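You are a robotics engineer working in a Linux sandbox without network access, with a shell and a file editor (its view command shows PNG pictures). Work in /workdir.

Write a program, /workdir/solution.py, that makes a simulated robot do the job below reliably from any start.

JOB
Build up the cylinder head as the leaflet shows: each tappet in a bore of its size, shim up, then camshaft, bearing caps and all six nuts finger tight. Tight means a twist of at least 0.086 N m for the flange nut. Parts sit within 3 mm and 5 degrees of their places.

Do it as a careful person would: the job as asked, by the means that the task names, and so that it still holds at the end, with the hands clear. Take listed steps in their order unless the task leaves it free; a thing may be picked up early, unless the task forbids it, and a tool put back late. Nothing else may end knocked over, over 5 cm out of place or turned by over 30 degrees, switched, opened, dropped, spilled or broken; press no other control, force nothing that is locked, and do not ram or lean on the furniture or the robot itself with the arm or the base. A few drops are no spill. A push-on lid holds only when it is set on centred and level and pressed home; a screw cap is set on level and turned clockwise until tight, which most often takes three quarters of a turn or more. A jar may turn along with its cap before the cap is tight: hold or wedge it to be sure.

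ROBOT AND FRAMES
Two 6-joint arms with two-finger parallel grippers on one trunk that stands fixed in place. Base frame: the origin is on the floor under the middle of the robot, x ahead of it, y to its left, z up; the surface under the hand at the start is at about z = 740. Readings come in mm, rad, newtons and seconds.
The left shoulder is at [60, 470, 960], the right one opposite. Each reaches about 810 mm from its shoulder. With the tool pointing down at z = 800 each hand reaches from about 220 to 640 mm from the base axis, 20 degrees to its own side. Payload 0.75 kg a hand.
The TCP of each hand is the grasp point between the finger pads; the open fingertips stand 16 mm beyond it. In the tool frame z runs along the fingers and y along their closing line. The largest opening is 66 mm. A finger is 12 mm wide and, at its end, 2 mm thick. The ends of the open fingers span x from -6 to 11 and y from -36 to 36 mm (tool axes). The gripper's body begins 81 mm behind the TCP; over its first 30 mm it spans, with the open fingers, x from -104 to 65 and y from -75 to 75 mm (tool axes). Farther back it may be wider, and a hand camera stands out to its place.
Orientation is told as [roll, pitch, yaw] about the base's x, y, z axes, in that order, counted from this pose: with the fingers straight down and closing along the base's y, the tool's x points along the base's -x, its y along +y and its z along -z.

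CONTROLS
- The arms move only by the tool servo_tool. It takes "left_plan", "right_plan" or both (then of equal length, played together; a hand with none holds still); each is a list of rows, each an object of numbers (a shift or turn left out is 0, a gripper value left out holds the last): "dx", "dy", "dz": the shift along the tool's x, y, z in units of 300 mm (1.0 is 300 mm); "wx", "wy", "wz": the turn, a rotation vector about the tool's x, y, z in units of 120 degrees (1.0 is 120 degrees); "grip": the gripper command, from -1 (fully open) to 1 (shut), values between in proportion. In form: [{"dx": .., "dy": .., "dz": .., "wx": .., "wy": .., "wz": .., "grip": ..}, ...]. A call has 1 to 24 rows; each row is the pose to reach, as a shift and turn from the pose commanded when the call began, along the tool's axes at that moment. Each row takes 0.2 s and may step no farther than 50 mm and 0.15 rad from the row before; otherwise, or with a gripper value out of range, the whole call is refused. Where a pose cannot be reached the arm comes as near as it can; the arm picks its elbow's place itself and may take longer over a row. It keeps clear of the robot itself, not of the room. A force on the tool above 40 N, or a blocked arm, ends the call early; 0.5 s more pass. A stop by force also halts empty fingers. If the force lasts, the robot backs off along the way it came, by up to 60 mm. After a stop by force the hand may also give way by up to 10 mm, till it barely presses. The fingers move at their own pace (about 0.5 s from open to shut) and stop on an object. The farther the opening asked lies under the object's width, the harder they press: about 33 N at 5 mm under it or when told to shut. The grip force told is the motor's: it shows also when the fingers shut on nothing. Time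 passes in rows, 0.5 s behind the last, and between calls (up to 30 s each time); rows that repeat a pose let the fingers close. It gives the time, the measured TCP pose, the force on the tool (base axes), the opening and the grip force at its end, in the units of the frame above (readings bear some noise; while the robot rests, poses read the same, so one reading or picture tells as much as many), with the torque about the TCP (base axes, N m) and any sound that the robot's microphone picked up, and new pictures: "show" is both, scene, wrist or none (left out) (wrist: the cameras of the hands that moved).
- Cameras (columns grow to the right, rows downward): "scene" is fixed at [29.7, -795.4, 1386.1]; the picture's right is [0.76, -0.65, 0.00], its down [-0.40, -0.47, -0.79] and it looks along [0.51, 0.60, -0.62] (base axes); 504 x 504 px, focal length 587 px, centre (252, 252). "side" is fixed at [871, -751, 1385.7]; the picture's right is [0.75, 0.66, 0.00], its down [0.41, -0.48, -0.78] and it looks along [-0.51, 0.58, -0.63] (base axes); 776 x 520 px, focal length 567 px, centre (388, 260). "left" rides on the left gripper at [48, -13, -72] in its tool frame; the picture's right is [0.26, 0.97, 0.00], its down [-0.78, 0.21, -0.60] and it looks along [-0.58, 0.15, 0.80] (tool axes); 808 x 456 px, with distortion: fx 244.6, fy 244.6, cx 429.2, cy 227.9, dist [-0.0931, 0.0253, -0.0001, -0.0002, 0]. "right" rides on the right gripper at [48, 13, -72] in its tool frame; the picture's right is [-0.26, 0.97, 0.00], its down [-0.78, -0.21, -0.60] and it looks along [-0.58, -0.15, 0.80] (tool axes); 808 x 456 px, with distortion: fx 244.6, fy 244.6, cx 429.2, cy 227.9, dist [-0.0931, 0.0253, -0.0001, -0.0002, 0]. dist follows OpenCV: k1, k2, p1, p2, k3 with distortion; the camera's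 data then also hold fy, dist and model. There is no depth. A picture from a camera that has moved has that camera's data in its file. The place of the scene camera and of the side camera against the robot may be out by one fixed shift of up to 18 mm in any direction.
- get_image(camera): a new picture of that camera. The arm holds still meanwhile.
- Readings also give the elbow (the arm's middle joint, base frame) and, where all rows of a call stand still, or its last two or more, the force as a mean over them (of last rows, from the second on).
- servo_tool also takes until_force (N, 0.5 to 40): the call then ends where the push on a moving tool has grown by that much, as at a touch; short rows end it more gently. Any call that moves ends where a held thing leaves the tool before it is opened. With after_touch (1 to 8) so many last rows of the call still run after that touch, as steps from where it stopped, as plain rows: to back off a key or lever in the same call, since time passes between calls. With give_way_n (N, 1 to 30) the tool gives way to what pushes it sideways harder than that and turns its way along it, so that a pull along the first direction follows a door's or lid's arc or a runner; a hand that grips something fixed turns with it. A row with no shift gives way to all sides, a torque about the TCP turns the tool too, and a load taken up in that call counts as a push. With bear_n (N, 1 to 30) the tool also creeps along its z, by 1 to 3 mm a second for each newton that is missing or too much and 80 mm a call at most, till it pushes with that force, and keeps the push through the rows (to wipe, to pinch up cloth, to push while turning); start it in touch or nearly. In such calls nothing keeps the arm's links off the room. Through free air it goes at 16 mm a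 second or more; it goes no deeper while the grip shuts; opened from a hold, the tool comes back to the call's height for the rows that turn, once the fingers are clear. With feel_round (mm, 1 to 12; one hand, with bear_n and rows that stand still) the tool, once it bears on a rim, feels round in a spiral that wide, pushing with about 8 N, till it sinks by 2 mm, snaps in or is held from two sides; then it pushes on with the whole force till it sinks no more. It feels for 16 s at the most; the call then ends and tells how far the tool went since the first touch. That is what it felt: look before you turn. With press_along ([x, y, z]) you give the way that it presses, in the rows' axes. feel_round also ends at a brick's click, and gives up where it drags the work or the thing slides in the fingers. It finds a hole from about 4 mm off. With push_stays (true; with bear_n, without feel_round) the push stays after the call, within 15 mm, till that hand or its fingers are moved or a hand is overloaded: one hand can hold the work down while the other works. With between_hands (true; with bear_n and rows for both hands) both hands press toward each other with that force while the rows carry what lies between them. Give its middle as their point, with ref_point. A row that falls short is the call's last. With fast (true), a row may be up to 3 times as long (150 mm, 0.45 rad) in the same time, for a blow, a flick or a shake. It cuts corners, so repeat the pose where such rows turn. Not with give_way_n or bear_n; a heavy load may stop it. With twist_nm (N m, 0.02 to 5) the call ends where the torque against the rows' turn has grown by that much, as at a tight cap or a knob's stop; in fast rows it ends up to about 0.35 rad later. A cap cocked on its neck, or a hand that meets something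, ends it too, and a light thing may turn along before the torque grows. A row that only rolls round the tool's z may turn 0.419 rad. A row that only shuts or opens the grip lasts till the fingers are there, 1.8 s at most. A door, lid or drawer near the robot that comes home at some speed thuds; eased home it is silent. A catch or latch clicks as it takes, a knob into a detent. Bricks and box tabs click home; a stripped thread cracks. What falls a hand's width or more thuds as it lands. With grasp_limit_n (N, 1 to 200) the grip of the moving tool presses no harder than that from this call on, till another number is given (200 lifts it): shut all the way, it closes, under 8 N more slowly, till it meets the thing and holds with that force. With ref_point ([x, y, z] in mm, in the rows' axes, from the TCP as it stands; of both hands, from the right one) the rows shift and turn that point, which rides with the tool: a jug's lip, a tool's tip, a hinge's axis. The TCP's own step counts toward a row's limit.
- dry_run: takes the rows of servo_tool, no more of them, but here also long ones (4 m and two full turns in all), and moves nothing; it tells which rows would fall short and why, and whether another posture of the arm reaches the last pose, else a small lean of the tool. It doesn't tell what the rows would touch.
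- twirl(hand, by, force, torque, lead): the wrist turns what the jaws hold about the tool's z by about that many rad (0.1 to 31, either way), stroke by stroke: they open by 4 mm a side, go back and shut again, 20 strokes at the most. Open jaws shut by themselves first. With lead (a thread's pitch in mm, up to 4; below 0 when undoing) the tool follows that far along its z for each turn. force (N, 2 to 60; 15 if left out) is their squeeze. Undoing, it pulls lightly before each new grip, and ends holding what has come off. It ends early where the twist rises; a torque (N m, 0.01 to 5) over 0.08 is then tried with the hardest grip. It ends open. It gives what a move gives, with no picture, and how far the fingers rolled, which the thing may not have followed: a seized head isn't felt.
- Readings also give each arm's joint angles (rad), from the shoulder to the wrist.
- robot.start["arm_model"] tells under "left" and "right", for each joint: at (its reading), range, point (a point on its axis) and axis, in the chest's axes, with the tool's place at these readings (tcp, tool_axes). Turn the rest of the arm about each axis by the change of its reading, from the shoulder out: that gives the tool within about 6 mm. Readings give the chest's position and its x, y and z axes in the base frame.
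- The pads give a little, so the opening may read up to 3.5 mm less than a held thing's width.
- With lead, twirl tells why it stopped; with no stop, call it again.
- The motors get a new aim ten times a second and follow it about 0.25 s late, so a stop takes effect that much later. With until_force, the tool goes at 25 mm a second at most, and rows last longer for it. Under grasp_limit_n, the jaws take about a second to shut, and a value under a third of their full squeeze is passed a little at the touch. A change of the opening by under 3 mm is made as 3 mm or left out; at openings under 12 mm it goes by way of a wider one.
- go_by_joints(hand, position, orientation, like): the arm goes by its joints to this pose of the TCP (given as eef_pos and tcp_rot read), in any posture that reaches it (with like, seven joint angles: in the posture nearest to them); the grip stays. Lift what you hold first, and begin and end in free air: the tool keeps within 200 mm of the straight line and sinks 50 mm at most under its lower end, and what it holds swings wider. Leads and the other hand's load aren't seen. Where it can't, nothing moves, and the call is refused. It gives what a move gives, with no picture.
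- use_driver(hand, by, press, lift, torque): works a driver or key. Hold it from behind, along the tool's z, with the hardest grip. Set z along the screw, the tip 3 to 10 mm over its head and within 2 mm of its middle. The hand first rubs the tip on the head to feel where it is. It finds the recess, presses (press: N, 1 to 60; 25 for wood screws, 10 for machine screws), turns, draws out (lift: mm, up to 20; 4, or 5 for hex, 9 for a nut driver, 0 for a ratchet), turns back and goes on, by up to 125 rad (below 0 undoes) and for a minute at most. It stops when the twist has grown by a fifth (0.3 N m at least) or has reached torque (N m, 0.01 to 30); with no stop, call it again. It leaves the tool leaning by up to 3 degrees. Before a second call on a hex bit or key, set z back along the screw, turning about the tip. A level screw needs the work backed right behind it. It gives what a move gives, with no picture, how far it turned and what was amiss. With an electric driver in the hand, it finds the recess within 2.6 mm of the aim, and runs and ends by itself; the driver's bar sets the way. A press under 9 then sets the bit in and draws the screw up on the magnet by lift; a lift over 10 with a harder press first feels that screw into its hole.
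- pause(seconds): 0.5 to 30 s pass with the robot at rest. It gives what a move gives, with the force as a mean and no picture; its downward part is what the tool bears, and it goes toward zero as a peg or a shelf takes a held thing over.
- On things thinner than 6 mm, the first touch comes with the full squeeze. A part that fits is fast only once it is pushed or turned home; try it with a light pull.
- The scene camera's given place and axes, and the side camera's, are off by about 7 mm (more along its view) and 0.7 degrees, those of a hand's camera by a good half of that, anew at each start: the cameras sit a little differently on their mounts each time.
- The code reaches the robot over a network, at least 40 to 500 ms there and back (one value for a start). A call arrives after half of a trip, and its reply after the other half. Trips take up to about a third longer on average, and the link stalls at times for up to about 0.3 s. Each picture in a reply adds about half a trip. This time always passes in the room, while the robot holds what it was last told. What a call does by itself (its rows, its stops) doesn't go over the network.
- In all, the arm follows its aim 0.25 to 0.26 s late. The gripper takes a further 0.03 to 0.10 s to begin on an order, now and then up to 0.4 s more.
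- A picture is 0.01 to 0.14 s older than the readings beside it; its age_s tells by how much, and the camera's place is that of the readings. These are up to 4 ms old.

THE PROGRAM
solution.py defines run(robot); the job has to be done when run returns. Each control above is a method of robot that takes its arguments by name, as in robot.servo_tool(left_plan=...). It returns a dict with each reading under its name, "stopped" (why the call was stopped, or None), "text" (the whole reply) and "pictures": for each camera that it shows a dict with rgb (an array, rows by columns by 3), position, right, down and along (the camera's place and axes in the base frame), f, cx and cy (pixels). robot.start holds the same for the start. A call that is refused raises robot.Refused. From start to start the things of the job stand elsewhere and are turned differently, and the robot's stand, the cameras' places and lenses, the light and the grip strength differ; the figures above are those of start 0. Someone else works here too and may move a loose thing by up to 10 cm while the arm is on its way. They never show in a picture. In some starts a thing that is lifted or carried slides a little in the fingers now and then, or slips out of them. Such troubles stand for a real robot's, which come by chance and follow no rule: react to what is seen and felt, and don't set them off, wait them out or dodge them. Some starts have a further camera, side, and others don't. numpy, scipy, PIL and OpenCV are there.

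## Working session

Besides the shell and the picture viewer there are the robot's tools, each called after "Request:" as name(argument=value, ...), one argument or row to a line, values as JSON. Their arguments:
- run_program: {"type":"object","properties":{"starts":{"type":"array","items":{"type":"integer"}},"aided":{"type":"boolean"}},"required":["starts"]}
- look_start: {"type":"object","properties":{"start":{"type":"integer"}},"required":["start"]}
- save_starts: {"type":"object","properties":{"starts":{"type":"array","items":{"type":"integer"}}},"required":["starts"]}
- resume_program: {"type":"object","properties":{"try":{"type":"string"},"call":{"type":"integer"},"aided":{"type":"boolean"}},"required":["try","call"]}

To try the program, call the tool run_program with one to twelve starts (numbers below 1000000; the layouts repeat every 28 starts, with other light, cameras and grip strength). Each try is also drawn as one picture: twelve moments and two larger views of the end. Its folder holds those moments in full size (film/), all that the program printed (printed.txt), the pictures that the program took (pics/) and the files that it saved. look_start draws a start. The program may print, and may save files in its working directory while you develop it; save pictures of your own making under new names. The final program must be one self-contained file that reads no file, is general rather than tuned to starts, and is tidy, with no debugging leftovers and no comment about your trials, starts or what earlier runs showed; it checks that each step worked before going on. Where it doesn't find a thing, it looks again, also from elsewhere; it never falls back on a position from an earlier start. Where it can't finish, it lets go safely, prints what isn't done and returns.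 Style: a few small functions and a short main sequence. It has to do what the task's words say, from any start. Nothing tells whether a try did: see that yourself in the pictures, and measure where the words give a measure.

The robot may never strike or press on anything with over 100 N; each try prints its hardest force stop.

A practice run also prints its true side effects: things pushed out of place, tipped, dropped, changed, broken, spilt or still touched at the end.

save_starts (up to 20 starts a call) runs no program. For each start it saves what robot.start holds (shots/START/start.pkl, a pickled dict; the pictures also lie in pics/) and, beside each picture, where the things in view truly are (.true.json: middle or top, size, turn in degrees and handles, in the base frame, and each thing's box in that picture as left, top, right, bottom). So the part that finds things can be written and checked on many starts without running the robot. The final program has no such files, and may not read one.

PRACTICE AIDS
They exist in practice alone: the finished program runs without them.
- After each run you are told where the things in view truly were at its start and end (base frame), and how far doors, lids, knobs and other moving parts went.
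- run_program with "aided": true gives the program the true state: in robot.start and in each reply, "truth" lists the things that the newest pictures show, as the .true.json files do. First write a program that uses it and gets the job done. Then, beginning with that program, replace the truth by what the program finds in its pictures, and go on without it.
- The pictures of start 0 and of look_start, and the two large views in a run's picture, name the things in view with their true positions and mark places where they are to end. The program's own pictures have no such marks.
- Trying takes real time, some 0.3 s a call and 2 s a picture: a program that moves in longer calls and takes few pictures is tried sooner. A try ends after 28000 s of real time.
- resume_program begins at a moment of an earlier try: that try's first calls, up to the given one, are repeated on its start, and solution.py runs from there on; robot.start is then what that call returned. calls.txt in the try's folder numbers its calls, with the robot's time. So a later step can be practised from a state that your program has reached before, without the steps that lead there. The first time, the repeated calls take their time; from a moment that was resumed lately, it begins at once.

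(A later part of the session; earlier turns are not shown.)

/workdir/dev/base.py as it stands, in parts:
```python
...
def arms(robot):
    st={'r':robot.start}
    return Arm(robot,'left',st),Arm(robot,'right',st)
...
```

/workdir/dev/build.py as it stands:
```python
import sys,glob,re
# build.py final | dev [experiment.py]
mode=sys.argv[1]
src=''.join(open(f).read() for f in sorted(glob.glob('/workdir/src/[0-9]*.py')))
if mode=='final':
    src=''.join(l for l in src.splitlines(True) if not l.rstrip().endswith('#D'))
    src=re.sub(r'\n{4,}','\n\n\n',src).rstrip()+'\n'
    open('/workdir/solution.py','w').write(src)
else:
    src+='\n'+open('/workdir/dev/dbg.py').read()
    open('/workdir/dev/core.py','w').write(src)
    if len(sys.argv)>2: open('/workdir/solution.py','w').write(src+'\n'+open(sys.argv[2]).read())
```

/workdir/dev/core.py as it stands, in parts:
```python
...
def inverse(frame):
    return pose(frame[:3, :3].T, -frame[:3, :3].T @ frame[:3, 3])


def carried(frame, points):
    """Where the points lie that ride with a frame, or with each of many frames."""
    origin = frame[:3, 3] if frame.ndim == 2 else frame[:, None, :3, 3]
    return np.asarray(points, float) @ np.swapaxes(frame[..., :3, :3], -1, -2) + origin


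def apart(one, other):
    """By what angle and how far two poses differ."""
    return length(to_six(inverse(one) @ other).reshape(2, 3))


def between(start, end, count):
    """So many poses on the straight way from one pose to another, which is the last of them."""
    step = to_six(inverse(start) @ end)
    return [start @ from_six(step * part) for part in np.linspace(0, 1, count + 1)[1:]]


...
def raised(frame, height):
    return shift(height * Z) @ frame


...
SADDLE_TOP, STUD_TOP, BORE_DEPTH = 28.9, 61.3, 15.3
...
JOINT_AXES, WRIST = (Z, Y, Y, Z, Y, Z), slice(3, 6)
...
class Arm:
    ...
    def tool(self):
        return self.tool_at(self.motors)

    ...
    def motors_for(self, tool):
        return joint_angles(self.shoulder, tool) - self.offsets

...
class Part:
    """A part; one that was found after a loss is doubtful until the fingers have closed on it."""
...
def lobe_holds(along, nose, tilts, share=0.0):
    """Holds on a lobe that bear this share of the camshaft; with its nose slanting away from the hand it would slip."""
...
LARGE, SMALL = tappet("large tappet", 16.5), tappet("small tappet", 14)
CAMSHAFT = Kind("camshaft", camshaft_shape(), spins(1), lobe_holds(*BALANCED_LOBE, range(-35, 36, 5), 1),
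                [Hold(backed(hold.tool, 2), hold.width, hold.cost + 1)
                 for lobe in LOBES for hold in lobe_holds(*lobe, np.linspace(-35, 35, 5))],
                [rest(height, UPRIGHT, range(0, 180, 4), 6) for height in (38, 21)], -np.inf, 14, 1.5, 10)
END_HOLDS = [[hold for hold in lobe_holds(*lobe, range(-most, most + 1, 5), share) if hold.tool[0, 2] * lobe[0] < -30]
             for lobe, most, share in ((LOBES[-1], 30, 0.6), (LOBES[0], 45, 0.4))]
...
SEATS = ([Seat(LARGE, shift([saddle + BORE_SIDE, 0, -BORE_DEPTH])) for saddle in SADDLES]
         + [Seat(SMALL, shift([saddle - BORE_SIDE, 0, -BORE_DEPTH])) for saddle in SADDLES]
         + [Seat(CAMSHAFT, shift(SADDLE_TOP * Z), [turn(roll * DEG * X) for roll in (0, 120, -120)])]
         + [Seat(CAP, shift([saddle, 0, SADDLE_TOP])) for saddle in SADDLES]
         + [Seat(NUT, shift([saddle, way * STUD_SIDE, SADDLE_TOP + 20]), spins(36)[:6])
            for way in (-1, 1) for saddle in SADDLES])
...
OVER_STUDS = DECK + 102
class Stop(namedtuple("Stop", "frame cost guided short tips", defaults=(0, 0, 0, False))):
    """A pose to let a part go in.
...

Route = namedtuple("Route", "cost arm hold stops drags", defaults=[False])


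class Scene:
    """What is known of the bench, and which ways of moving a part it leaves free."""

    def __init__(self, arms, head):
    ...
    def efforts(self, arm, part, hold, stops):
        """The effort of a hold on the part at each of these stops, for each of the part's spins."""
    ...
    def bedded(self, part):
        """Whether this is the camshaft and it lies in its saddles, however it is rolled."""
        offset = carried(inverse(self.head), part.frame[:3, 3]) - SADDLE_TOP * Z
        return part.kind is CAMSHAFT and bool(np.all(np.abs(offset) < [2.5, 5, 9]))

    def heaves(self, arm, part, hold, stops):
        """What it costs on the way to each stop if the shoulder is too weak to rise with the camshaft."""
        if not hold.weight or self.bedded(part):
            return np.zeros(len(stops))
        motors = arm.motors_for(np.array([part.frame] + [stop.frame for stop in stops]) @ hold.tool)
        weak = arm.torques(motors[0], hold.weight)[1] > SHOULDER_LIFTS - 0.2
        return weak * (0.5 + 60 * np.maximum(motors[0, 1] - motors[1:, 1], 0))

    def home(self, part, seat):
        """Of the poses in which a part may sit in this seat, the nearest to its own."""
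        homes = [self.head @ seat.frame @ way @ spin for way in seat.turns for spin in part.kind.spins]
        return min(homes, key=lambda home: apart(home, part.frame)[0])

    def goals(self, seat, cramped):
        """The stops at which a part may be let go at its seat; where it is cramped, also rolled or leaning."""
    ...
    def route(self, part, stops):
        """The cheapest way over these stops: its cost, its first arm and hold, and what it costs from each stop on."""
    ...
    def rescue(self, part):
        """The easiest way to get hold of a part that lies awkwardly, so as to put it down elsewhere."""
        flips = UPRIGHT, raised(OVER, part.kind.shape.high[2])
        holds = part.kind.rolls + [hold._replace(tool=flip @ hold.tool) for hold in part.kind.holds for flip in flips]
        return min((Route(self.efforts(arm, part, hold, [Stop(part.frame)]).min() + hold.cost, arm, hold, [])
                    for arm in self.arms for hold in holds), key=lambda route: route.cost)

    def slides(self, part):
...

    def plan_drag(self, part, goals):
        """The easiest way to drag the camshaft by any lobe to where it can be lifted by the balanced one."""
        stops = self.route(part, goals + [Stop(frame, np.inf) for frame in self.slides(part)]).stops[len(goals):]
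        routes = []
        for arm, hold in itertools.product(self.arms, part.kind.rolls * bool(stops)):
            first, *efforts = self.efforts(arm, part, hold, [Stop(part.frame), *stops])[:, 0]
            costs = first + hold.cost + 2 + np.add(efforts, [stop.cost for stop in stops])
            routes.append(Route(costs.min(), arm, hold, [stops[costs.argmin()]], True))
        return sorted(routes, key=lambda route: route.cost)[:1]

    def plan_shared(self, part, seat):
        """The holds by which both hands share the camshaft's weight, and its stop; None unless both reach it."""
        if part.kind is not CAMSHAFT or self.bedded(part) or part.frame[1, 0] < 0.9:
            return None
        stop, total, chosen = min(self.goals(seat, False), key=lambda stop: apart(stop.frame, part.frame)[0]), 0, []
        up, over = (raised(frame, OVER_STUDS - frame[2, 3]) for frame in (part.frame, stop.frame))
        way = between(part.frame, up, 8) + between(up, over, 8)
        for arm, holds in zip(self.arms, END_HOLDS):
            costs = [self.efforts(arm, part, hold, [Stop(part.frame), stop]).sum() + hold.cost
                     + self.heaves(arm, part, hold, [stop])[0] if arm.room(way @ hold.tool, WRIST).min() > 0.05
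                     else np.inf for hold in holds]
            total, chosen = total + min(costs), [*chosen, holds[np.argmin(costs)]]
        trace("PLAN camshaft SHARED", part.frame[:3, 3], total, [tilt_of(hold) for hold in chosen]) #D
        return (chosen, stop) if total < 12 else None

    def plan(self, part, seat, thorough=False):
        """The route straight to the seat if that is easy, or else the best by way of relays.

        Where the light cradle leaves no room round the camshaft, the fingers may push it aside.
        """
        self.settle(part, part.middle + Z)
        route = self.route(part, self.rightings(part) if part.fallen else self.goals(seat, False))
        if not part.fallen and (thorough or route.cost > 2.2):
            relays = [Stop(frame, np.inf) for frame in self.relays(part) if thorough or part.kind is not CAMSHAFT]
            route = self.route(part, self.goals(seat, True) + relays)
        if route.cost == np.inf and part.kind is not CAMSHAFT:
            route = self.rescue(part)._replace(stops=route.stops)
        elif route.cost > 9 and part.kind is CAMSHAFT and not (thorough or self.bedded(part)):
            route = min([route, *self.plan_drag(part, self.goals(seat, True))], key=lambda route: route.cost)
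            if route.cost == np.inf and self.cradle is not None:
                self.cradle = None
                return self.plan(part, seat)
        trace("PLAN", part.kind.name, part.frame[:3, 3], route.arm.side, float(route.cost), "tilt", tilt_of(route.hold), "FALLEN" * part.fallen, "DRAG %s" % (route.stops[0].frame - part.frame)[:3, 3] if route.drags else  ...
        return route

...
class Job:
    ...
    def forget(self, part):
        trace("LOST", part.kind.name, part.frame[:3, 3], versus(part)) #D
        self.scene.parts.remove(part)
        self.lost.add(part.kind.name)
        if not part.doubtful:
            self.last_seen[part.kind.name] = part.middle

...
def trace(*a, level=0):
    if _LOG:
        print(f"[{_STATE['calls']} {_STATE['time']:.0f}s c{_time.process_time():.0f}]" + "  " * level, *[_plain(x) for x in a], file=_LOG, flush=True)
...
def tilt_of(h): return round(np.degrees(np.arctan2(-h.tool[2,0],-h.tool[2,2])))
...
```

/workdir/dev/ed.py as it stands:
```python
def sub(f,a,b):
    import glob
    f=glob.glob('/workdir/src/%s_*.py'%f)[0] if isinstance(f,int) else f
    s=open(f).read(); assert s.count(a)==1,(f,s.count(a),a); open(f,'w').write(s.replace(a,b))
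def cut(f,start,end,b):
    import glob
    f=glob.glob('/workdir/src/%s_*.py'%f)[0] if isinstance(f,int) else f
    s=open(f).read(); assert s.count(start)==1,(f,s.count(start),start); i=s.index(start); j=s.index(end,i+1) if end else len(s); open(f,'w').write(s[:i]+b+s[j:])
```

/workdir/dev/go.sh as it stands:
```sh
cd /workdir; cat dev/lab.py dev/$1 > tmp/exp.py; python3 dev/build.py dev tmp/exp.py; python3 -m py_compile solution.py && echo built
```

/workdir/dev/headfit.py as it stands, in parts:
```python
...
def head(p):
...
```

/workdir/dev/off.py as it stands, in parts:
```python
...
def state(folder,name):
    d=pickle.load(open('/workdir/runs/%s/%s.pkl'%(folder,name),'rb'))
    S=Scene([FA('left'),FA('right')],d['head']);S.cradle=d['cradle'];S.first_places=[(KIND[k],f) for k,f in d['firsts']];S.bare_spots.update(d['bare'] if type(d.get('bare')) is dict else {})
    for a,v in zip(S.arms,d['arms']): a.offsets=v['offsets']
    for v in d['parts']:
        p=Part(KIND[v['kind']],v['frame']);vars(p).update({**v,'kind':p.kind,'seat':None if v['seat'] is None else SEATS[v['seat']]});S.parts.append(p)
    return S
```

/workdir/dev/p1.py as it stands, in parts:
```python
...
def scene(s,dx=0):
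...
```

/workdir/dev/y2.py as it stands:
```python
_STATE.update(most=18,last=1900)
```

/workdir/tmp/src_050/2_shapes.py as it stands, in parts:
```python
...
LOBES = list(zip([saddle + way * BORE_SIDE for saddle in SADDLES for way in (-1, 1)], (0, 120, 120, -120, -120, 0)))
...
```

```bash
cd /workdir && cp -r src tmp/src_052 && cat > tmp/e.py <<'EOF'
from ed import *
sub(7,'''        self.scene.parts.remove(part)
''','''        self.scene.parts = [other for other in self.scene.parts if other is not part]
''')
sub(6,'''        """Whether this is the camshaft and it lies in its saddles, however it is rolled."""
        offset = carried(inverse(self.head), part.frame[:3, 3]) - SADDLE_TOP * Z
        return part.kind is CAMSHAFT and bool(np.all(np.abs(offset) < [2.5, 5, 9]))
''','''        """Whether this is the camshaft and it lies in its saddles; where it is rolled, its lobes may hold it up."""
        roll = apart(self.home(part, next(seat for seat in SEATS if seat.kind is part.kind)), part.frame)[0]
        offset = carried(inverse(self.head), part.frame[:3, 3]) - SADDLE_TOP * Z
        return part.kind is CAMSHAFT and bool(np.all(np.abs(offset) < [2.5, 5, 2.5 + 7 * np.sin(roll)]))
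''')
EOF
dev/py ../tmp/e.py; cat dev/p1.py; dev/py q2.py; grep -h "SHARED" runs/052*/printed.txt 2>/dev/null | head -30; ls -d */ | head -20
```

```text
from core import *
import os,pickle,sys,time,core
lay=pickle.load(open('/workdir/tmp/layouts2.pkl','rb'))
class FA(Arm):
    def __init__(s,side):
        s.side=side;s.way=1 if side=='left' else -1;s.shoulder=np.array([60.,470*s.way,960]);s.offsets=np.zeros(6);s.load=None;s.weight=0;s.handiest=np.array([400,400*s.way,742.])
def scene(s,dx=0):
    H,th=lay[s];H=upright([H[0,3]+dx,H[1,3],DECK],90*DEG if H.shape!=(4,4) else heading(H))
    S=Scene([FA('left'),FA('right')],H)
    for t in th:
        k=KIND[t['name']]
        if k is CAMSHAFT:
            F=upright(t['centre'],np.radians(t['yaw']+180))@shift(-20.2*X)@turn(np.radians({1:126,4:-33}.get(s,0))*X)
            S.cradle=upright([*F[:2,3],PLATE],heading(F)) if t['centre'][2]>775 else upright([H[0,3]-167,H[1,3]-10,PLATE],90*DEG)
        else: F=upright([*t['centre'][:2],744],np.radians(t['yaw']))
        S.parts.append(Part(k,F));S.first_places.append((k,F))
    return S
def route(S,part,seat):
    txt=''
    try:
        for k in range(5):
            c,arm,h,stops,_=S.plan(part,seat);p=S.choose_stop(arm,part,h,[Stop(part.frame,0,0)]).frame@h.tool
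            st=S.choose_stop(arm,part,h,stops);q=st.frame@h.tool
            txt+='%s%d'%(arm.side[0],tilt_of(h))
            if part.fallen or seat.kind is CAMSHAFT: txt+='[%d,%d]'%tuple(round(180-np.degrees(lean(f))) for f in(p,q))
            e=S.effort(arm,np.array([p,q]),h.width,part).max()
            if e>.6: txt+='(%.1f)'%e
            l=np.degrees(lean(st.frame));txt+='/%d'%round(l) if l>1 else ''
            if st.guided: break
            part.frame=st.frame;txt+='d' if part.frame[2,3]>800 else 'c' if abs(part.frame[2,3]-751)<1 else 't'
    except Trouble: txt+='XXX'
    return txt
if __name__=='__main__':
  for s in map(int,sys.argv[1:]):
    S=scene(s);o=[];t0=time.time()
    for seat in SEATS[:int(os.environ.get('N',16))]:
        w=(S.head@seat.frame)[:3,3]
        part=min((p for p in S.parts if p.kind is seat.kind and not p.seat),key=lambda p:length(p.middle-w))
        txt=route(S,part,seat)
        part.frame=S.head@seat.frame;part.seat=seat
        if seat.kind is NUT:
            part.frame=raised(part.frame,7.5)
            try: a,h,az=S.plan_strokes(part);txt+='%s%d'%(a.side[0].upper(),tilt_of(h))
            except Trouble: txt+='YYY'
            part.frame=raised(part.frame,-7.5)
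        o.append(txt)
    print(s,S.head[:2,3].round(),' '.join(o),'%.0fs'%(time.time()-t0),flush=True)
0  | tq 12.3 tilt -20 roll 20 | tq 6.7 tilt 14 roll 0 d 0.1 gap 1 room [array([0.29, 0.25, 2.66, 0.19, 0.16]), array([0.75, 0.73, 2.44, 0.26, 1.51])] 0.7s
1 none
2  | tq 10.8 tilt -14 roll 0 | tq 7.2 tilt 14 roll 0 d 0.1 gap 1 room [array([0.52, 0.66, 2.64, 0.41, 0.49]), array([0.77, 0.8 , 2.52, 0.22, 1.76])] 0.8s
3  | tq 13.1 tilt -20 roll 19 | tq 7.0 tilt 14 roll 0 d 0.0 gap 0 room [array([0.43, 0.5 , 2.7 , 0.29, 2.08]), array([0.69, 0.8 , 2.45, 0.32, 1.42])] 0.8s
4 none
5  | tq 11.7 tilt -20 roll 19 | tq 7.2 tilt 14 roll 0 d 0.3 gap 1 room [array([0.45, 0.58, 2.4 , 0.2 , 2.08]), array([0.7 , 0.82, 2.46, 0.33, 1.44])] 0.8s
6  | tq 11.5 tilt -14 roll 19 | tq 8.3 tilt 14 roll 0 d 0.7 gap 1 room [array([0.4 , 0.46, 2.81, 0.16, 2.  ]), array([0.45, 0.51, 2.58, 0.31, 1.73])] 0.6s
7  | tq 9.8 tilt -14 roll 0 | tq 9.9 tilt 20 roll 0 d 0.0 gap 1 room [array([0.59, 0.78, 2.56, 0.38, 1.78]), array([0.45, 0.54, 2.49, 0.4 , 0.69])] 0.7s
8  | tq 12.1 tilt -20 roll 19 | tq 7.9 tilt 14 roll 0 d 0.0 gap 1 room [array([0.44, 0.56, 2.64, 0.17, 1.91]), array([0.46, 0.53, 2.5 , 0.37, 0.93])] 0.7s
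9  | tq 10.7 tilt -20 roll 0 | tq 6.6 tilt 14 roll 0 d 0.1 gap 1 room [array([0.43, 0.49, 2.52, 0.31, 0.51]), array([0.83, 0.7 , 2.48, 0.18, 1.64])] 0.8s
10  | tq 9.4 tilt -14 roll 0 | tq 9.2 tilt 20 roll 0 d 0.0 gap 1 room [array([0.59, 0.77, 2.56, 0.32, 1.78]), array([0.46, 0.55, 2.46, 0.32, 0.66])] 0.7s
11  | tq 13.6 tilt -20 roll 29 | tq 8.8 tilt 14 roll 10 d 0.0 gap 1 room [array([0.18, 0.08, 2.49, 0.18, 0.18]), array([0.48, 0.59, 2.55, 0.27, 1.06])] 0.6s
12  | tq 11.2 tilt -14 roll 19 | tq 9.2 tilt 20 roll 10 d 0.2 gap 1 room [array([0.35, 0.36, 2.84, 0.13, 1.85]), array([0.3 , 0.25, 2.6 , 0.15, 0.66])] 0.6s
13  | tq 12.5 tilt -20 roll 20 | tq 7.5 tilt 14 roll 0 d 0.9 gap 1 room [array([0.45, 0.59, 2.81, 0.19, 0.66]), array([0.46, 0.53, 2.5 , 0.27, 0.73])] 0.6s
14  | tq 12.3 tilt -20 roll 29 | tq 8.9 tilt 14 roll 10 d 0.0 gap 1 room [array([0.16, 0.05, 2.29, 0.06, 1.98]), array([0.48, 0.58, 2.62, 0.25, 1.6 ])] 0.6s
15  | tq 10.1 tilt -14 roll 0 | tq 9.3 tilt 14 roll 0 d 0.1 gap 1 room [array([0.59, 0.77, 2.57, 0.41, 1.78]), array([0.42, 0.45, 2.63, 0.39, 0.53])] 0.7s
16  | tq 12.9 tilt -20 roll 19 | tq 8.2 tilt 14 roll 0 d 0.1 gap 1 room [array([0.27, 0.21, 2.63, 0.27, 2.  ]), array([0.54, 0.69, 2.51, 0.44, 1.03])] 0.7s
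17  | tq 10.8 tilt -14 roll 0 | tq 8.3 tilt 14 roll 0 d 1.1 gap 1 room [array([0.49, 0.6 , 2.58, 0.49, 0.78]), array([0.53, 0.66, 2.64, 0.27, 1.84])] 0.6s
18  | tq 11.0 tilt -14 roll 10 | tq 8.1 tilt 25 roll 0 d 0.0 gap 1 room [array([0.43, 0.49, 2.76, 0.27, 0.4 ]), array([0.42, 0.51, 2.14, 0.29, 0.95])] 0.6s
19  | tq 10.9 tilt -14 roll 0 | tq 7.1 tilt 14 roll 0 d 0.0 gap 1 room [array([0.5 , 0.6 , 2.68, 0.39, 2.01]), array([0.77, 0.78, 2.49, 0.24, 1.74])] 0.8s
20  | tq 11.3 tilt -20 roll 19 | tq 8.0 tilt 14 roll 0 d 0.6 gap 1 room [array([0.45, 0.58, 2.37, 0.16, 2.08]), array([0.7 , 0.97, 2.5 , 0.4 , 1.48])] 0.8s
21  | tq 12.0 tilt -14 roll 19 | tq 9.7 tilt 39 roll 19 d 0.0 gap 1 room [array([0.47, 0.6 , 2.81, 0.21, 1.75]), array([0.38, 0.58, 1.32, 0.17, 0.32])] 0.6s
22  | tq 11.5 tilt -20 roll 0 | tq 6.4 tilt 14 roll 0 d 0.1 gap 1 room [array([0.43, 0.49, 2.63, 0.33, 0.3 ]), array([0.84, 0.68, 2.42, 0.24, 1.52])] 0.8s
23  | tq 12.9 tilt -20 roll 20 | tq 8.6 tilt 14 roll 10 d 0.0 gap 1 room [array([0.23, 0.13, 2.79, 0.24, 0.52]), array([0.39, 0.41, 2.6 , 0.22, 0.95])] 0.6s
24  | tq 12.6 tilt -29 roll 10 | tq 5.3 tilt 14 roll -10 d 1.6 gap 1 room [array([0.45, 0.6 , 2.37, 0.23, 0.66]), array([0.79, 0.51, 2.27, 0.3 , 1.53])] 0.7s
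25  | tq 11.4 tilt -14 roll 19 | tq 9.4 tilt 25 roll 10 d 0.0 gap 1 room [array([0.35, 0.36, 2.79, 0.15, 1.85]), array([0.34, 0.35, 2.29, 0.17, 0.92])] 0.6s
26  | tq 11.7 tilt -14 roll 0 | tq 6.7 tilt 14 roll 0 d 0.4 gap 1 room [array([0.51, 0.62, 2.66, 0.51, 2.01]), array([0.77, 0.71, 2.49, 0.18, 1.76])] 0.8s
27  | tq 11.3 tilt -14 roll 19 | tq 10.1 tilt 14 roll 20 d 0.1 gap 1 room [array([0.36, 0.38, 2.7 , 0.15, 1.85]), array([0.42, 0.5 , 2.84, 0.15, 0.73])] 0.7s
__pycache__/
dev/
pics/
runs/
shots/
src/
start0/
tmp/
```

```bash
cd /workdir && grep -n "LOBES\|BEAM\|def camshaft_shape" -A0 src/2_shapes.py && sed -n '/^def camshaft_shape/,/^def /p;/^def cradle_shape/,/^def /p;/^def gripper_points/,/^$/p' src/2_shapes.py && cat > tmp/a.py <<'EOF'
from p1 import *
np.set_printoptions(precision=2,suppress=True,linewidth=170)
for s in (1,4,14,11):
    S=scene(s);part=next(p for p in S.parts if p.kind is CAMSHAFT);seat=SEATS[6]
    S.parts=[p for p in S.parts if p.kind not in(LARGE,SMALL)]+[Part(x.kind,S.head@x.frame) for x in SEATS[:6]]
    print(s,part.frame[:3],S.cradle[:3,3])
    stops=S.goals(seat,False)
    for ai,arm in enumerate(S.arms):
      for li,lobe in enumerate(LOBES):
        if (li>=3)!=(ai==0): continue
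        holds=lobe_holds(*lobe,range(-45,46,5),.5)
        T=np.array([part.frame@h.tool for h in holds])
        room=np.minimum(arm.room(T),arm.room(raised(T,40)))
        e0=np.array([S.efforts(arm,part,h,[Stop(part.frame)]+stops)[:,0] if r>0 else np.full(7,np.inf) for h,r in zip(holds,room)])
        tot=e0[:,:1]+e0[:,1:]
        out=np.array([h.tool[0,2]*(1 if ai==0 else -1) for h in holds])
        print(' ',arm.side,lobe,'reach',(room>0).sum(),'free',np.isfinite(e0[:,0]).sum(),'best per stop',tot.min(0),'outward',np.where((out<-.24)[:,None],tot,np.inf).min(0))
EOF
dev/py ../tmp/a.py; ls runs | tail -5
```

```text
154:LOBES = list(zip([saddle + way * BORE_SIDE for saddle in SADDLES for way in (-1, 1)], (0, 120, 120, -120, -120, 0)))
--
244:def camshaft_shape():
--
248:    for lobe, roll in LOBES:
--
294:BEAM, LEAFLET = slab_shape([-150, -650, BENCH], [185, 650, 842]), slab_shape([-220, -60, 0], [260, 0, 310])
def camshaft_shape():
    """Origin in the middle journal, x towards the sprocket, the outer lobes' noses up."""
    shape = Shape(shade)
    shape.rod(-133.3 * X, 173.7 * X, 12, 0, (40, 0, 0))
    for lobe, roll in LOBES:
        nose = turn(roll * DEG * X)[:3, 2]
        for out, radius, count in ((0, 16.4, 10), (8.1, 11.7, 8), (16.3, 7, 6)):
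            shape.rod((lobe - 6) * X + out * nose, (lobe + 6) * X + out * nose, radius, -1, (3, count, count))
        for way in (-1, 1):
            shape.ring((lobe + 6 * way) * X, 12, 1, 20, way * X)
    for collar in (81, 103):
        shape.rod((collar - 1.2) * X, (collar + 1.2) * X, 15.5, 0, (0, 10, 10))
    shape.rod(159.5 * X, 164 * X, 28, -1, (2, 20, 20))
    return shape


def cradle_shape():
def cradle_shape():
    """Origin in the middle of the plate's top."""
    shape, end, side = Shape(warmth), 114.5, 27.5
    shape.box([-end, -side, BENCH - PLATE], [end, side, 0])
    for way, post in ((-1, -92), (1, 46)):
        shape.line([-end, way * side, 0], [end, way * side, 0], -way * Y, Z, 1, 36)
        shape.line([way * end, -side, 0], [way * end, side, 0], -way * X, Z, 1, 18)
        shape.box([post - 5.5, -25, 0], [post + 5.5, 25, 30])
    return shape


def slab_shape(corner, opposite):
def gripper_points(closed, opening):
    """Points on the skin of the hand, with the fingers anywhere between the two openings."""
    points = []
    for back in (0, 2, *range(5, 58, 4), 63, 69, 80):
        thin = -1.5 - 0.36 * min(back, 60), 7.8 + 0.21 * min(back, 60) + 8 * (48 < back < 70)
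        wide = closed / 2 + 0.1 * back, opening / 2 + 2.3 + 0.41 * min(back, 48)
        ticks = [np.linspace(low, high, 2 + int((high - low) / 5)) for low, high in (thin, wide)]
        points += [(x, way * y, FINGERTIP - back) for x, y, way in itertools.product(*ticks, (-1, 1))
                   if x in thin or y in wide]
    points += itertools.product((-20, -5, 10, 25), (-18, -6, 6, 18), [-69])
    points += itertools.product((-22, 25), np.linspace(-77, 77, 11), (-81, -100))
    points += itertools.product((-30, 30), (-35, 35), (-130, -165, -200))
    bumps = (47, -80), (57, -70), (66, -80), (57, -90), (35, -80), (-50, -112), (-75, -102), (-104, -90), (-124, -125)
    return np.array(points + [(x, y, z) for x, z in bumps for y in (-24, -8, 8, 24)])

1 [[   0.07    0.59    0.81  541.59]
 [   1.     -0.04   -0.06 -168.15]
 [   0.      0.81   -0.59  763.  ]] [ 233.45 -119.8   751.  ]
  left (26.1, -120) reach 0 free 0 best per stop [inf inf inf inf inf inf] outward [inf inf inf inf inf inf]
  left (65.9, -120) reach 0 free 0 best per stop [inf inf inf inf inf inf] outward [inf inf inf inf inf inf]
  left (118.1, 0) reach 48 free 0 best per stop [inf inf inf inf inf inf] outward [inf inf inf inf inf inf]
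  right (-118.1, 0) reach 326 free 70 best per stop [ inf  inf 0.09 0.07  inf  inf] outward [ inf  inf 0.41 0.2   inf  inf]
  right (-65.9, 120) reach 317 free 51 best per stop [ inf  inf 0.09 0.08  inf  inf] outward [ inf  inf 0.26 0.25  inf  inf]
  right (-26.1, 120) reach 275 free 36 best per stop [ inf  inf 0.15 0.15  inf  inf] outward [ inf  inf 0.15 0.15  inf  inf]
4 [[   1.      0.07    0.05  434.88]
 [  -0.09    0.84    0.54 -242.24]
 [   0.     -0.54    0.84  763.  ]] [283.71 -19.64 751.  ]
  left (26.1, -120) reach 0 free 0 best per stop [inf inf inf inf inf inf] outward [inf inf inf inf inf inf]
  left (65.9, -120) reach 0 free 0 best per stop [inf inf inf inf inf inf] outward [inf inf inf inf inf inf]
  left (118.1, 0) reach 0 free 0 best per stop [inf inf inf inf inf inf] outward [inf inf inf inf inf inf]
  right (-118.1, 0) reach 537 free 181 best per stop [0.   0.    inf  inf 0.35 0.33] outward [0.   0.    inf  inf 2.89 2.82]
  right (-65.9, 120) reach 508 free 173 best per stop [0.63 0.62  inf  inf 1.95 0.38] outward [0.63 0.62  inf  inf  inf 1.89]
  right (-26.1, 120) reach 485 free 191 best per stop [0.06 0.05  inf  inf  inf 0.38] outward [0.06 0.05  inf  inf  inf 1.87]
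14 [[  0.   -1.    0.  430. ]
 [  1.    0.    0.  -87.2]
 [  0.    0.    1.  780. ]] [430.  -87.2 751. ]
  left (26.1, -120) reach 142 free 38 best per stop [inf inf inf inf inf inf] outward [inf inf inf inf inf inf]
  left (65.9, -120) reach 178 free 101 best per stop [inf inf inf inf inf inf] outward [inf inf inf inf inf inf]
  left (118.1, 0) reach 282 free 196 best per stop [1.15 1.12  inf  inf  inf  inf] outward [1.15 1.12  inf  inf  inf  inf]
  right (-118.1, 0) reach 516 free 227 best per stop [0.12 0.09  inf  inf  inf  inf] outward [0.12 0.11  inf  inf  inf  inf]
  right (-65.9, 120) reach 372 free 144 best per stop [1.39 0.18  inf  inf  inf  inf] outward [ inf 1.59  inf  inf  inf  inf]
  right (-26.1, 120) reach 322 free 167 best per stop [0.51 0.36  inf  inf  inf  inf] outward [0.86 0.43  inf  inf  inf  inf]
11 [[   0.02   -1.      0.    457.65]
 [   1.      0.02    0.   -137.2 ]
 [   0.      0.      1.    780.  ]] [ 457.65 -137.2   751.  ]
  left (26.1, -120) reach 67 free 8 best per stop [inf inf inf inf inf inf] outward [inf inf inf inf inf inf]
  left (65.9, -120) reach 103 free 62 best per stop [inf inf inf inf inf inf] outward [inf inf inf inf inf inf]
  left (118.1, 0) reach 187 free 126 best per stop [1.3  1.16  inf  inf  inf  inf] outward [1.3  1.16  inf  inf  inf  inf]
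  right (-118.1, 0) reach 531 free 261 best per stop [0.09 0.09  inf  inf  inf  inf] outward [0.09 0.09  inf  inf  inf  inf]
  right (-65.9, 120) reach 385 free 130 best per stop [1.37 0.2   inf  inf  inf  inf] outward [ inf 2.16  inf  inf  inf  inf]
  right (-26.1, 120) reach 344 free 156 best per stop [0.51 0.35  inf  inf  inf  inf] outward [1.34 0.35  inf  inf  inf  inf]
052_start25
052_start3
052_start5
052_start8
052_start9
```

```bash
cd /workdir && grep -n "offsets\|SHARED\|found camshaft\|PLAN cam" runs/052_start14/printed.txt | cut -c1-220; ls runs/052_start14 | head -30; cat dev/off.py
```

```text
calls.txt
film
film.png
pics
printed.txt
seat5.pkl
seat6.pkl
solution.py
trace.txt
views00.pkl
views01.pkl
from p1 import *
def state(folder,name):
    d=pickle.load(open('/workdir/runs/%s/%s.pkl'%(folder,name),'rb'))
    S=Scene([FA('left'),FA('right')],d['head']);S.cradle=d['cradle'];S.first_places=[(KIND[k],f) for k,f in d['firsts']];S.bare_spots.update(d['bare'] if type(d.get('bare')) is dict else {})
    for a,v in zip(S.arms,d['arms']): a.offsets=v['offsets']
    for v in d['parts']:
        p=Part(KIND[v['kind']],v['frame']);vars(p).update({**v,'kind':p.kind,'seat':None if v['seat'] is None else SEATS[v['seat']]});S.parts.append(p)
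    return S
```

```bash
cd /workdir && grep -n "offsets\|SHARED\|found camshaft\|PLAN cam" runs/052_start14/trace.txt | cut -c1-220; python3 dev/build.py dev; cat > tmp/a.py <<'EOF'
from off import *
np.set_printoptions(precision=2,suppress=True,linewidth=170)
for f in ('052_start14','052_start11'):
    S=state(f,'seat5');part=next(p for p in S.parts if p.kind is CAMSHAFT);seat=SEATS[6]
    stops=S.goals(seat,False)[:2];arm=S.arms[0]
    up, over = (raised(frame, OVER_STUDS - frame[2, 3]) for frame in (part.frame, stops[0].frame))
    way = between(part.frame, up, 8) + between(up, over, 8)
    print(f)
    for h in END_HOLDS[0]:
        e=S.efforts(arm,part,h,[Stop(part.frame)]+stops)[:,0]
        r=arm.room(stops[0].frame@h.tool)
        if r>-.1 and e[0]<np.inf: print('tilt %d roll %d'%(np.degrees(np.arcsin(h.tool[0,2])),np.degrees(np.arctan2(-h.tool[1,2],-h.tool[2,2]))),e,'room %.2f'%r,arm.motors_for(stops[0].frame@h.tool),'wrist %.2f'%arm.room(way@h.tool,WRIST).min(),'heave',S.heaves(arm,part,h,stops[:1]))
EOF
dev/py ../tmp/a.py
```

```text
24:[22 28s c2] offsets [0 -0 -0.5 -3.5 2.7 0.5] [583.9 -122.9 811.6] 89.22
43:[35 52s c3] offsets [-0.4 -0.1 -0.1 2.5 -1.3 -2.8] [602.3 -104 812.8] 90.75
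47:[38 60s c14] found camshaft (173, 0.8) 30.55 [431.5 -63 778.9] 1.57 TRUE [430.0, -67.0, 780.0] yaw -90.0 tilt 0 off [ 1.5  4.  -1.1]
66:[46 85s c19] PLAN camshaft SHARED [431.8 -83.2 778.9] inf [150, -15]
67:[46 85s c28] PLAN camshaft [431.8 -83.2 778.9] right 2.62 tilt 10  
110:[75 133s c56] found camshaft (156, 0.73) 17.4 [492.5 -15.5 761.7] 15.08 TRUE [491.0, -22.0, 763.0] yaw -90.0 tilt 11 off [ 1.5  6.5 -1.3]
115:[78 161s c58] PLAN camshaft SHARED [492.6 -35.7 761] inf [-30, -165]
116:[78 161s c78] PLAN camshaft [492.6 -35.7 761] right 5.9 tilt 0  DRAG [  0.3 -40.    0. ]
152:[103 261s c135] found camshaft (214, 0.63) 14.22 [490.3 -53 761.1] 125.56 TRUE [487.0, -60.0, 763.0] yaw -90.0 tilt 11 off [ 3.3  7.  -1.9]
157:[106 272s c136] PLAN camshaft SHARED [490.5 -73.2 760.3] inf [150, -165]
158:[106 272s c153] PLAN camshaft [490.5 -73.2 760.3] right 8.66 tilt 162  DRAG [  0.18 -18.     0.  ]
166:[113 301s c155] PLAN camshaft SHARED [489.5 -73.2 761.5] 3.43 [-30, 25]
052_start14
tilt -25 roll 59 [0.41  inf  inf] room -0.03 [-0.8   0.91  1.23  1.92  0.22  2.46] wrist -0.12 heave [0.]
tilt -20 roll 59 [0.3 inf inf] room 0.07 [-0.83  0.93  1.18  1.64  0.32  2.71] wrist -0.21 heave [0.]
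tilt -14 roll 59 [0.32  inf  inf] room 0.03 [-0.86  0.95  1.11  1.47  0.43  2.87] wrist -0.22 heave [0.5]
tilt -14 roll 59 [0.34  inf  inf] room 0.19 [-0.87  0.96  1.09  1.44  0.44 -0.24] wrist 0.23 heave [0.5]
tilt -20 roll 59 [0.3 inf inf] room 0.08 [-0.84  0.93  1.16  1.61  0.33 -0.39] wrist 0.11 heave [0.5]
tilt -25 roll 59 [0.33  inf  inf] room -0.02 [-0.81  0.91  1.22  1.87  0.23 -0.64] wrist -0.02 heave [0.]
tilt -29 roll 59 [3.15  inf  inf] room -0.09 [-0.78  0.9   1.26  2.33  0.16 -1.08] wrist -0.14 heave [0.]
tilt -25 roll 50 [0.25  inf  inf] room -0.06 [-0.78  0.9   1.14  0.88  0.19 -2.85] wrist -0.15 heave [0.]
tilt -20 roll 50 [0.21  inf  inf] room 0.00 [-0.81  0.92  1.09  0.91  0.32 -2.9 ] wrist -0.21 heave [0.]
tilt -14 roll 50 [0.16  inf  inf] room -0.00 [-0.84  0.95  1.01  0.92  0.45 -2.9 ] wrist -0.23 heave [0.5]
tilt -14 roll 50 [0.16  inf  inf] room 0.22 [-0.85  0.97  0.98  0.9   0.47  0.25] wrist 0.27 heave [0.5]
tilt -20 roll 50 [0.2 inf inf] room 0.08 [-0.82  0.93  1.06  0.9   0.33  0.26] wrist 0.14 heave [0.5]
tilt -25 roll 49 [0.25  inf  inf] room -0.05 [-0.79  0.91  1.13  0.86  0.2   0.3 ] wrist 0.01 heave [0.]
tilt -20 roll 40 [1.51  inf 2.17] room 0.23 [-0.78  0.96  0.94  0.4   0.48 -2.45] wrist -0.21 heave [0.5]
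tilt -14 roll 40 [0.3   inf 1.95] room 0.21 [-0.81  1.    0.84  0.49  0.61 -2.53] wrist -0.26 heave [0.5]
tilt -14 roll 39 [0.15  inf 2.1 ] room 0.20 [-0.81  1.01  0.81  0.49  0.63  0.61] wrist 0.16 heave [0.5]
tilt -20 roll 40 [1.35  inf 2.34] room 0.24 [-0.79  0.97  0.91  0.4   0.5   0.69] wrist 0.06 heave [0.5]
tilt -14 roll 29 [0.26  inf  inf] room 0.06 [-0.78  1.14  0.48  0.24  0.93  0.81] wrist 0.15 heave [0.5]
052_start11
tilt -29 roll 59 [0.48  inf  inf] room -0.07 [-0.72  0.9   1.25  2.27  0.18  1.99] wrist -0.12 heave [0.5]
tilt -25 roll 59 [0.47  inf  inf] room 0.00 [-0.76  0.91  1.21  1.77  0.25  2.47] wrist -0.14 heave [0.5]
tilt -20 roll 59 [0.47  inf  inf] room 0.10 [-0.79  0.93  1.16  1.5   0.35  2.72] wrist -0.27 heave [0.5]
tilt -14 roll 59 [0.51  inf  inf] room 0.03 [-0.82  0.96  1.09  1.34  0.47  2.87] wrist -0.29 heave [0.5]
tilt -14 roll 59 [0.54  inf  inf] room 0.23 [-0.82  0.97  1.07  1.31  0.48 -0.24] wrist 0.28 heave [0.5]
tilt -20 roll 59 [0.49  inf  inf] room 0.11 [-0.8   0.94  1.14  1.47  0.36 -0.39] wrist 0.15 heave [0.5]
tilt -25 roll 59 [0.48  inf  inf] room 0.01 [-0.77  0.92  1.2   1.72  0.26 -0.63] wrist 0.02 heave [0.5]
tilt -29 roll 59 [0.49  inf  inf] room -0.07 [-0.73  0.9   1.24  2.2   0.18 -1.08] wrist -0.10 heave [0.5]
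tilt -25 roll 50 [1.74  inf  inf] room -0.01 [-0.73  0.91  1.12  0.7   0.24 -2.81] wrist -0.24 heave [0.5]
tilt -20 roll 50 [0.28  inf  inf] room 0.02 [-0.76  0.93  1.06  0.76  0.37 -2.88] wrist -0.29 heave [0.5]
tilt -14 roll 50 [1.75  inf  inf] room -0.00 [-0.79  0.96  0.98  0.78  0.5  -2.9 ] wrist -0.26 heave [0.5]
tilt -14 roll 50 [0.33  inf  inf] room 0.23 [-0.8   0.98  0.95  0.77  0.52  0.25] wrist 0.27 heave [0.5]
tilt -20 roll 50 [0.28  inf  inf] room 0.14 [-0.77  0.94  1.04  0.75  0.39  0.27] wrist 0.15 heave [0.5]
tilt -25 roll 49 [1.51  inf  inf] room 0.01 [-0.74  0.91  1.1   0.69  0.26  0.34] wrist 0.05 heave [0.5]
tilt -14 roll 39 [0.31  inf 2.16] room 0.18 [-0.77  1.03  0.76  0.37  0.7   0.6 ] wrist 0.28 heave [0.5]
tilt -20 roll 40 [0.39  inf 2.39] room 0.23 [-0.74  0.98  0.87  0.28  0.57  0.68] wrist 0.14 heave [0.5]
tilt -25 roll 29 [0.65 3.46 0.78] room 0.19 [-0.67  1.02  0.76 -0.09  0.71 -2.18] wrist 0.13 heave [0.5]
tilt -20 roll 29 [0.26 3.19 1.  ] room 0.14 [-0.7   1.07  0.64  0.03  0.82 -2.29] wrist 0.25 heave [0.5]
tilt -14 roll 29 [0.37  inf  inf] room 0.02 [-0.73  1.16  0.44  0.13  0.99 -2.36] wrist 0.19 heave [0.5]
tilt -20 roll 29 [0.28 3.46 2.11] room 0.12 [-0.71  1.09  0.59  0.04  0.85  0.85] wrist 0.27 heave [0.5]
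tilt -25 roll 29 [0.46 3.76 0.82] room 0.18 [-0.68  1.03  0.73 -0.08  0.73  0.95] wrist 0.14 heave [0.5]
tilt -29 roll 29 [3.03  inf 0.72] room 0.21 [-0.66  1.    0.82 -0.24  0.63  1.1 ] wrist 0.04 heave [0.5]
tilt -29 roll 20 [0.27  inf  inf] room 0.07 [-0.62  1.14  0.5  -0.32  0.95 -2.08] wrist 0.25 heave [0.5]
tilt -29 roll 19 [0.28  inf  inf] room 0.02 [-0.63  1.16  0.44 -0.31  0.98  1.04] wrist 0.26 heave [0.5]
```

```bash
cd /workdir && cat > tmp/e.py <<'EOF'
from ed import *
cut(6,'''    def plan_shared(self, part, seat):''','''    def plan(self, part, seat, thorough=False):''','''    def plan_end(self, arm, part, holds, stops):
        """The easiest way for an arm to carry one end of the camshaft straight up and across to these stops."""
        up, over = (raised(frame, OVER_STUDS - frame[2, 3]) for frame in (part.frame, stops[0].frame))
        way, routes = between(part.frame, up, 8) + between(up, over, 8), [Route(np.inf, arm, None, stops)]
        for hold in holds:
            if arm.room(way @ hold.tool, WRIST).min() > 0.05:
                first, *lasts = self.efforts(arm, part, hold, [Stop(part.frame), *stops])[:, 0]
                costs = self.heaves(arm, part, hold, stops) + lasts + [stop.short / 3 for stop in stops]
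                routes.append(Route(first + hold.cost + costs.min(), arm, hold, stops))
        return cheapest(routes)

    def plan_shared(self, part, seat):
        """The holds by which both hands share the camshaft's weight, and its stop; None unless both reach it."""
        if part.kind is not CAMSHAFT or self.bedded(part) or part.frame[1, 0] < 0.9:
            return None
        stops = sorted(self.goals(seat, False), key=lambda stop: apart(stop.frame, part.frame)[0])[:2]
        ends = [self.plan_end(arm, part, holds, stops) for arm, holds in zip(self.arms, END_HOLDS)]
        trace("PLAN camshaft SHARED", part.frame[:3, 3], [float(end.cost) for end in ends], [end.hold and tilt_of(end.hold) for end in ends]) #D
        return ([end.hold for end in ends], stops[0]) if sum(end.cost for end in ends) < 12 else None

''')
sub(6,'''Route = namedtuple("Route", "cost arm hold stops drags", defaults=[False])
''','''Route = namedtuple("Route", "cost arm hold stops drags", defaults=[False])


def cheapest(routes):
    return min(routes, key=lambda route: route.cost)
''')
sub(6,'''        return min((Route(self.efforts(arm, part, hold, [Stop(part.frame)]).min() + hold.cost, arm, hold, [])
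                    for arm in self.arms for hold in holds), key=lambda route: route.cost)
''','''        return cheapest(Route(self.efforts(arm, part, hold, [Stop(part.frame)]).min() + hold.cost, arm, hold, [])
                        for arm in self.arms for hold in holds)
''')
sub(6,'''            route = min([route, *self.plan_drag(part, self.goals(seat, True))], key=lambda route: route.cost)
''','''            route = cheapest([route, *self.plan_drags(part, self.goals(seat, True))])
''')
sub(6,'''        return sorted(routes, key=lambda route: route.cost)[:1]
''','''        return routes
''')
sub(6,'''    def plan_drag(self, part, goals):
        """The easiest way to drag''','''    def plan_drags(self, part, goals):
        """The ways to drag''')
EOF
dev/py ../tmp/e.py; python3 dev/build.py dev; dev/py q2.py | cut -c1-150
```

```text
0  | tq 12.3 tilt -20 roll 20 | tq 6.7 tilt 14 roll 0 d 0.1 gap 1 room [array([0.29, 0.25, 2.66, 0.19, 0.16]), array([0.75, 0.73, 2.44, 0.26, 1.51])] 
1 none
2  | tq 10.8 tilt -14 roll 0 | tq 7.2 tilt 14 roll 0 d 0.1 gap 1 room [array([0.52, 0.66, 2.64, 0.41, 0.49]), array([0.77, 0.8 , 2.52, 0.22, 1.76])] 0
3  | tq 13.1 tilt -20 roll 19 | tq 7.0 tilt 14 roll 0 d 0.0 gap 0 room [array([0.43, 0.5 , 2.7 , 0.29, 2.08]), array([0.69, 0.8 , 2.45, 0.32, 1.42])] 
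4 none
5  | tq 11.7 tilt -20 roll 19 | tq 7.2 tilt 14 roll 0 d 0.3 gap 1 room [array([0.45, 0.58, 2.4 , 0.2 , 2.08]), array([0.7 , 0.82, 2.46, 0.33, 1.44])] 
6  | tq 11.5 tilt -14 roll 19 | tq 8.3 tilt 14 roll 0 d 0.7 gap 1 room [array([0.4 , 0.46, 2.81, 0.16, 2.  ]), array([0.45, 0.51, 2.58, 0.31, 1.73])] 
7  | tq 9.8 tilt -14 roll 0 | tq 9.9 tilt 20 roll 0 d 0.0 gap 1 room [array([0.59, 0.78, 2.56, 0.38, 1.78]), array([0.45, 0.54, 2.49, 0.4 , 0.69])] 0.
8  | tq 12.1 tilt -20 roll 19 | tq 7.9 tilt 14 roll 0 d 0.0 gap 1 room [array([0.44, 0.56, 2.64, 0.17, 1.91]), array([0.46, 0.53, 2.5 , 0.37, 0.93])] 
9  | tq 10.7 tilt -20 roll 0 | tq 6.6 tilt 14 roll 0 d 0.1 gap 1 room [array([0.43, 0.49, 2.52, 0.31, 0.51]), array([0.83, 0.7 , 2.48, 0.18, 1.64])] 1
10  | tq 9.4 tilt -14 roll 0 | tq 9.2 tilt 20 roll 0 d 0.0 gap 1 room [array([0.59, 0.77, 2.56, 0.32, 1.78]), array([0.46, 0.55, 2.46, 0.32, 0.66])] 0
11  | tq 13.6 tilt -20 roll 29 | tq 8.8 tilt 14 roll 10 d 0.0 gap 1 room [array([0.18, 0.08, 2.49, 0.18, 0.18]), array([0.48, 0.59, 2.55, 0.27, 1.06])
12  | tq 11.2 tilt -14 roll 19 | tq 9.2 tilt 20 roll 10 d 0.2 gap 1 room [array([0.35, 0.36, 2.84, 0.13, 1.85]), array([0.3 , 0.25, 2.6 , 0.15, 0.66])
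13  | tq 12.5 tilt -20 roll 20 | tq 7.5 tilt 14 roll 0 d 0.9 gap 1 room [array([0.45, 0.59, 2.81, 0.19, 0.66]), array([0.46, 0.53, 2.5 , 0.27, 0.73])]
14  | tq 12.3 tilt -14 roll 39 | tq 8.9 tilt 14 roll 10 d 0.0 gap 1 room [array([0.23, 0.25, 1.73, 0.19, 2.17]), array([0.48, 0.57, 2.62, 0.25, 1.6 ])
15  | tq 10.1 tilt -14 roll 0 | tq 9.3 tilt 14 roll 0 d 0.1 gap 1 room [array([0.59, 0.77, 2.57, 0.41, 1.78]), array([0.42, 0.45, 2.63, 0.39, 0.53])] 
16  | tq 12.9 tilt -20 roll 19 | tq 8.2 tilt 14 roll 0 d 0.1 gap 1 room [array([0.27, 0.21, 2.63, 0.27, 2.  ]), array([0.54, 0.69, 2.51, 0.44, 1.03])]
17  | tq 10.8 tilt -14 roll 0 | tq 8.3 tilt 14 roll 0 d 1.1 gap 1 room [array([0.49, 0.6 , 2.58, 0.49, 0.78]), array([0.53, 0.66, 2.64, 0.27, 1.84])] 
18  | tq 11.0 tilt -14 roll 10 | tq 8.1 tilt 25 roll 0 d 0.0 gap 1 room [array([0.43, 0.49, 2.76, 0.27, 0.4 ]), array([0.42, 0.51, 2.14, 0.29, 0.95])]
19  | tq 10.9 tilt -14 roll 0 | tq 7.1 tilt 14 roll 0 d 0.0 gap 1 room [array([0.5 , 0.6 , 2.68, 0.39, 2.01]), array([0.77, 0.78, 2.49, 0.24, 1.74])] 
20  | tq 11.3 tilt -20 roll 19 | tq 8.0 tilt 14 roll 0 d 0.6 gap 1 room [array([0.45, 0.58, 2.37, 0.16, 2.08]), array([0.7 , 0.97, 2.5 , 0.4 , 1.48])]
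21  | tq 12.0 tilt -14 roll 19 | tq 9.7 tilt 39 roll 19 d 0.0 gap 1 room [array([0.47, 0.6 , 2.81, 0.21, 1.75]), array([0.38, 0.58, 1.32, 0.17, 0.32])
22  | tq 11.5 tilt -20 roll 0 | tq 6.4 tilt 14 roll 0 d 0.1 gap 1 room [array([0.43, 0.49, 2.63, 0.33, 0.3 ]), array([0.84, 0.68, 2.42, 0.24, 1.52])] 
23  | tq 12.9 tilt -20 roll 20 | tq 8.6 tilt 14 roll 10 d 0.0 gap 1 room [array([0.23, 0.13, 2.79, 0.24, 0.52]), array([0.39, 0.41, 2.6 , 0.22, 0.95])
24  | tq 12.6 tilt -29 roll 10 | tq 5.3 tilt 14 roll -10 d 1.6 gap 1 room [array([0.45, 0.6 , 2.37, 0.23, 0.66]), array([0.79, 0.51, 2.27, 0.3 , 1.53]
25  | tq 11.4 tilt -14 roll 19 | tq 9.4 tilt 25 roll 10 d 0.0 gap 1 room [array([0.35, 0.36, 2.79, 0.15, 1.85]), array([0.34, 0.35, 2.29, 0.17, 0.92])
26  | tq 11.7 tilt -14 roll 0 | tq 6.7 tilt 14 roll 0 d 0.4 gap 1 room [array([0.51, 0.62, 2.66, 0.51, 2.01]), array([0.77, 0.71, 2.49, 0.18, 1.76])] 
27  | tq 11.3 tilt -14 roll 19 | tq 10.1 tilt 14 roll 20 d 0.1 gap 1 room [array([0.36, 0.38, 2.7 , 0.15, 1.85]), array([0.42, 0.5 , 2.84, 0.15, 0.73]
```

```bash
cd /workdir && sh dev/go.sh y2.py
```

```text
built
```

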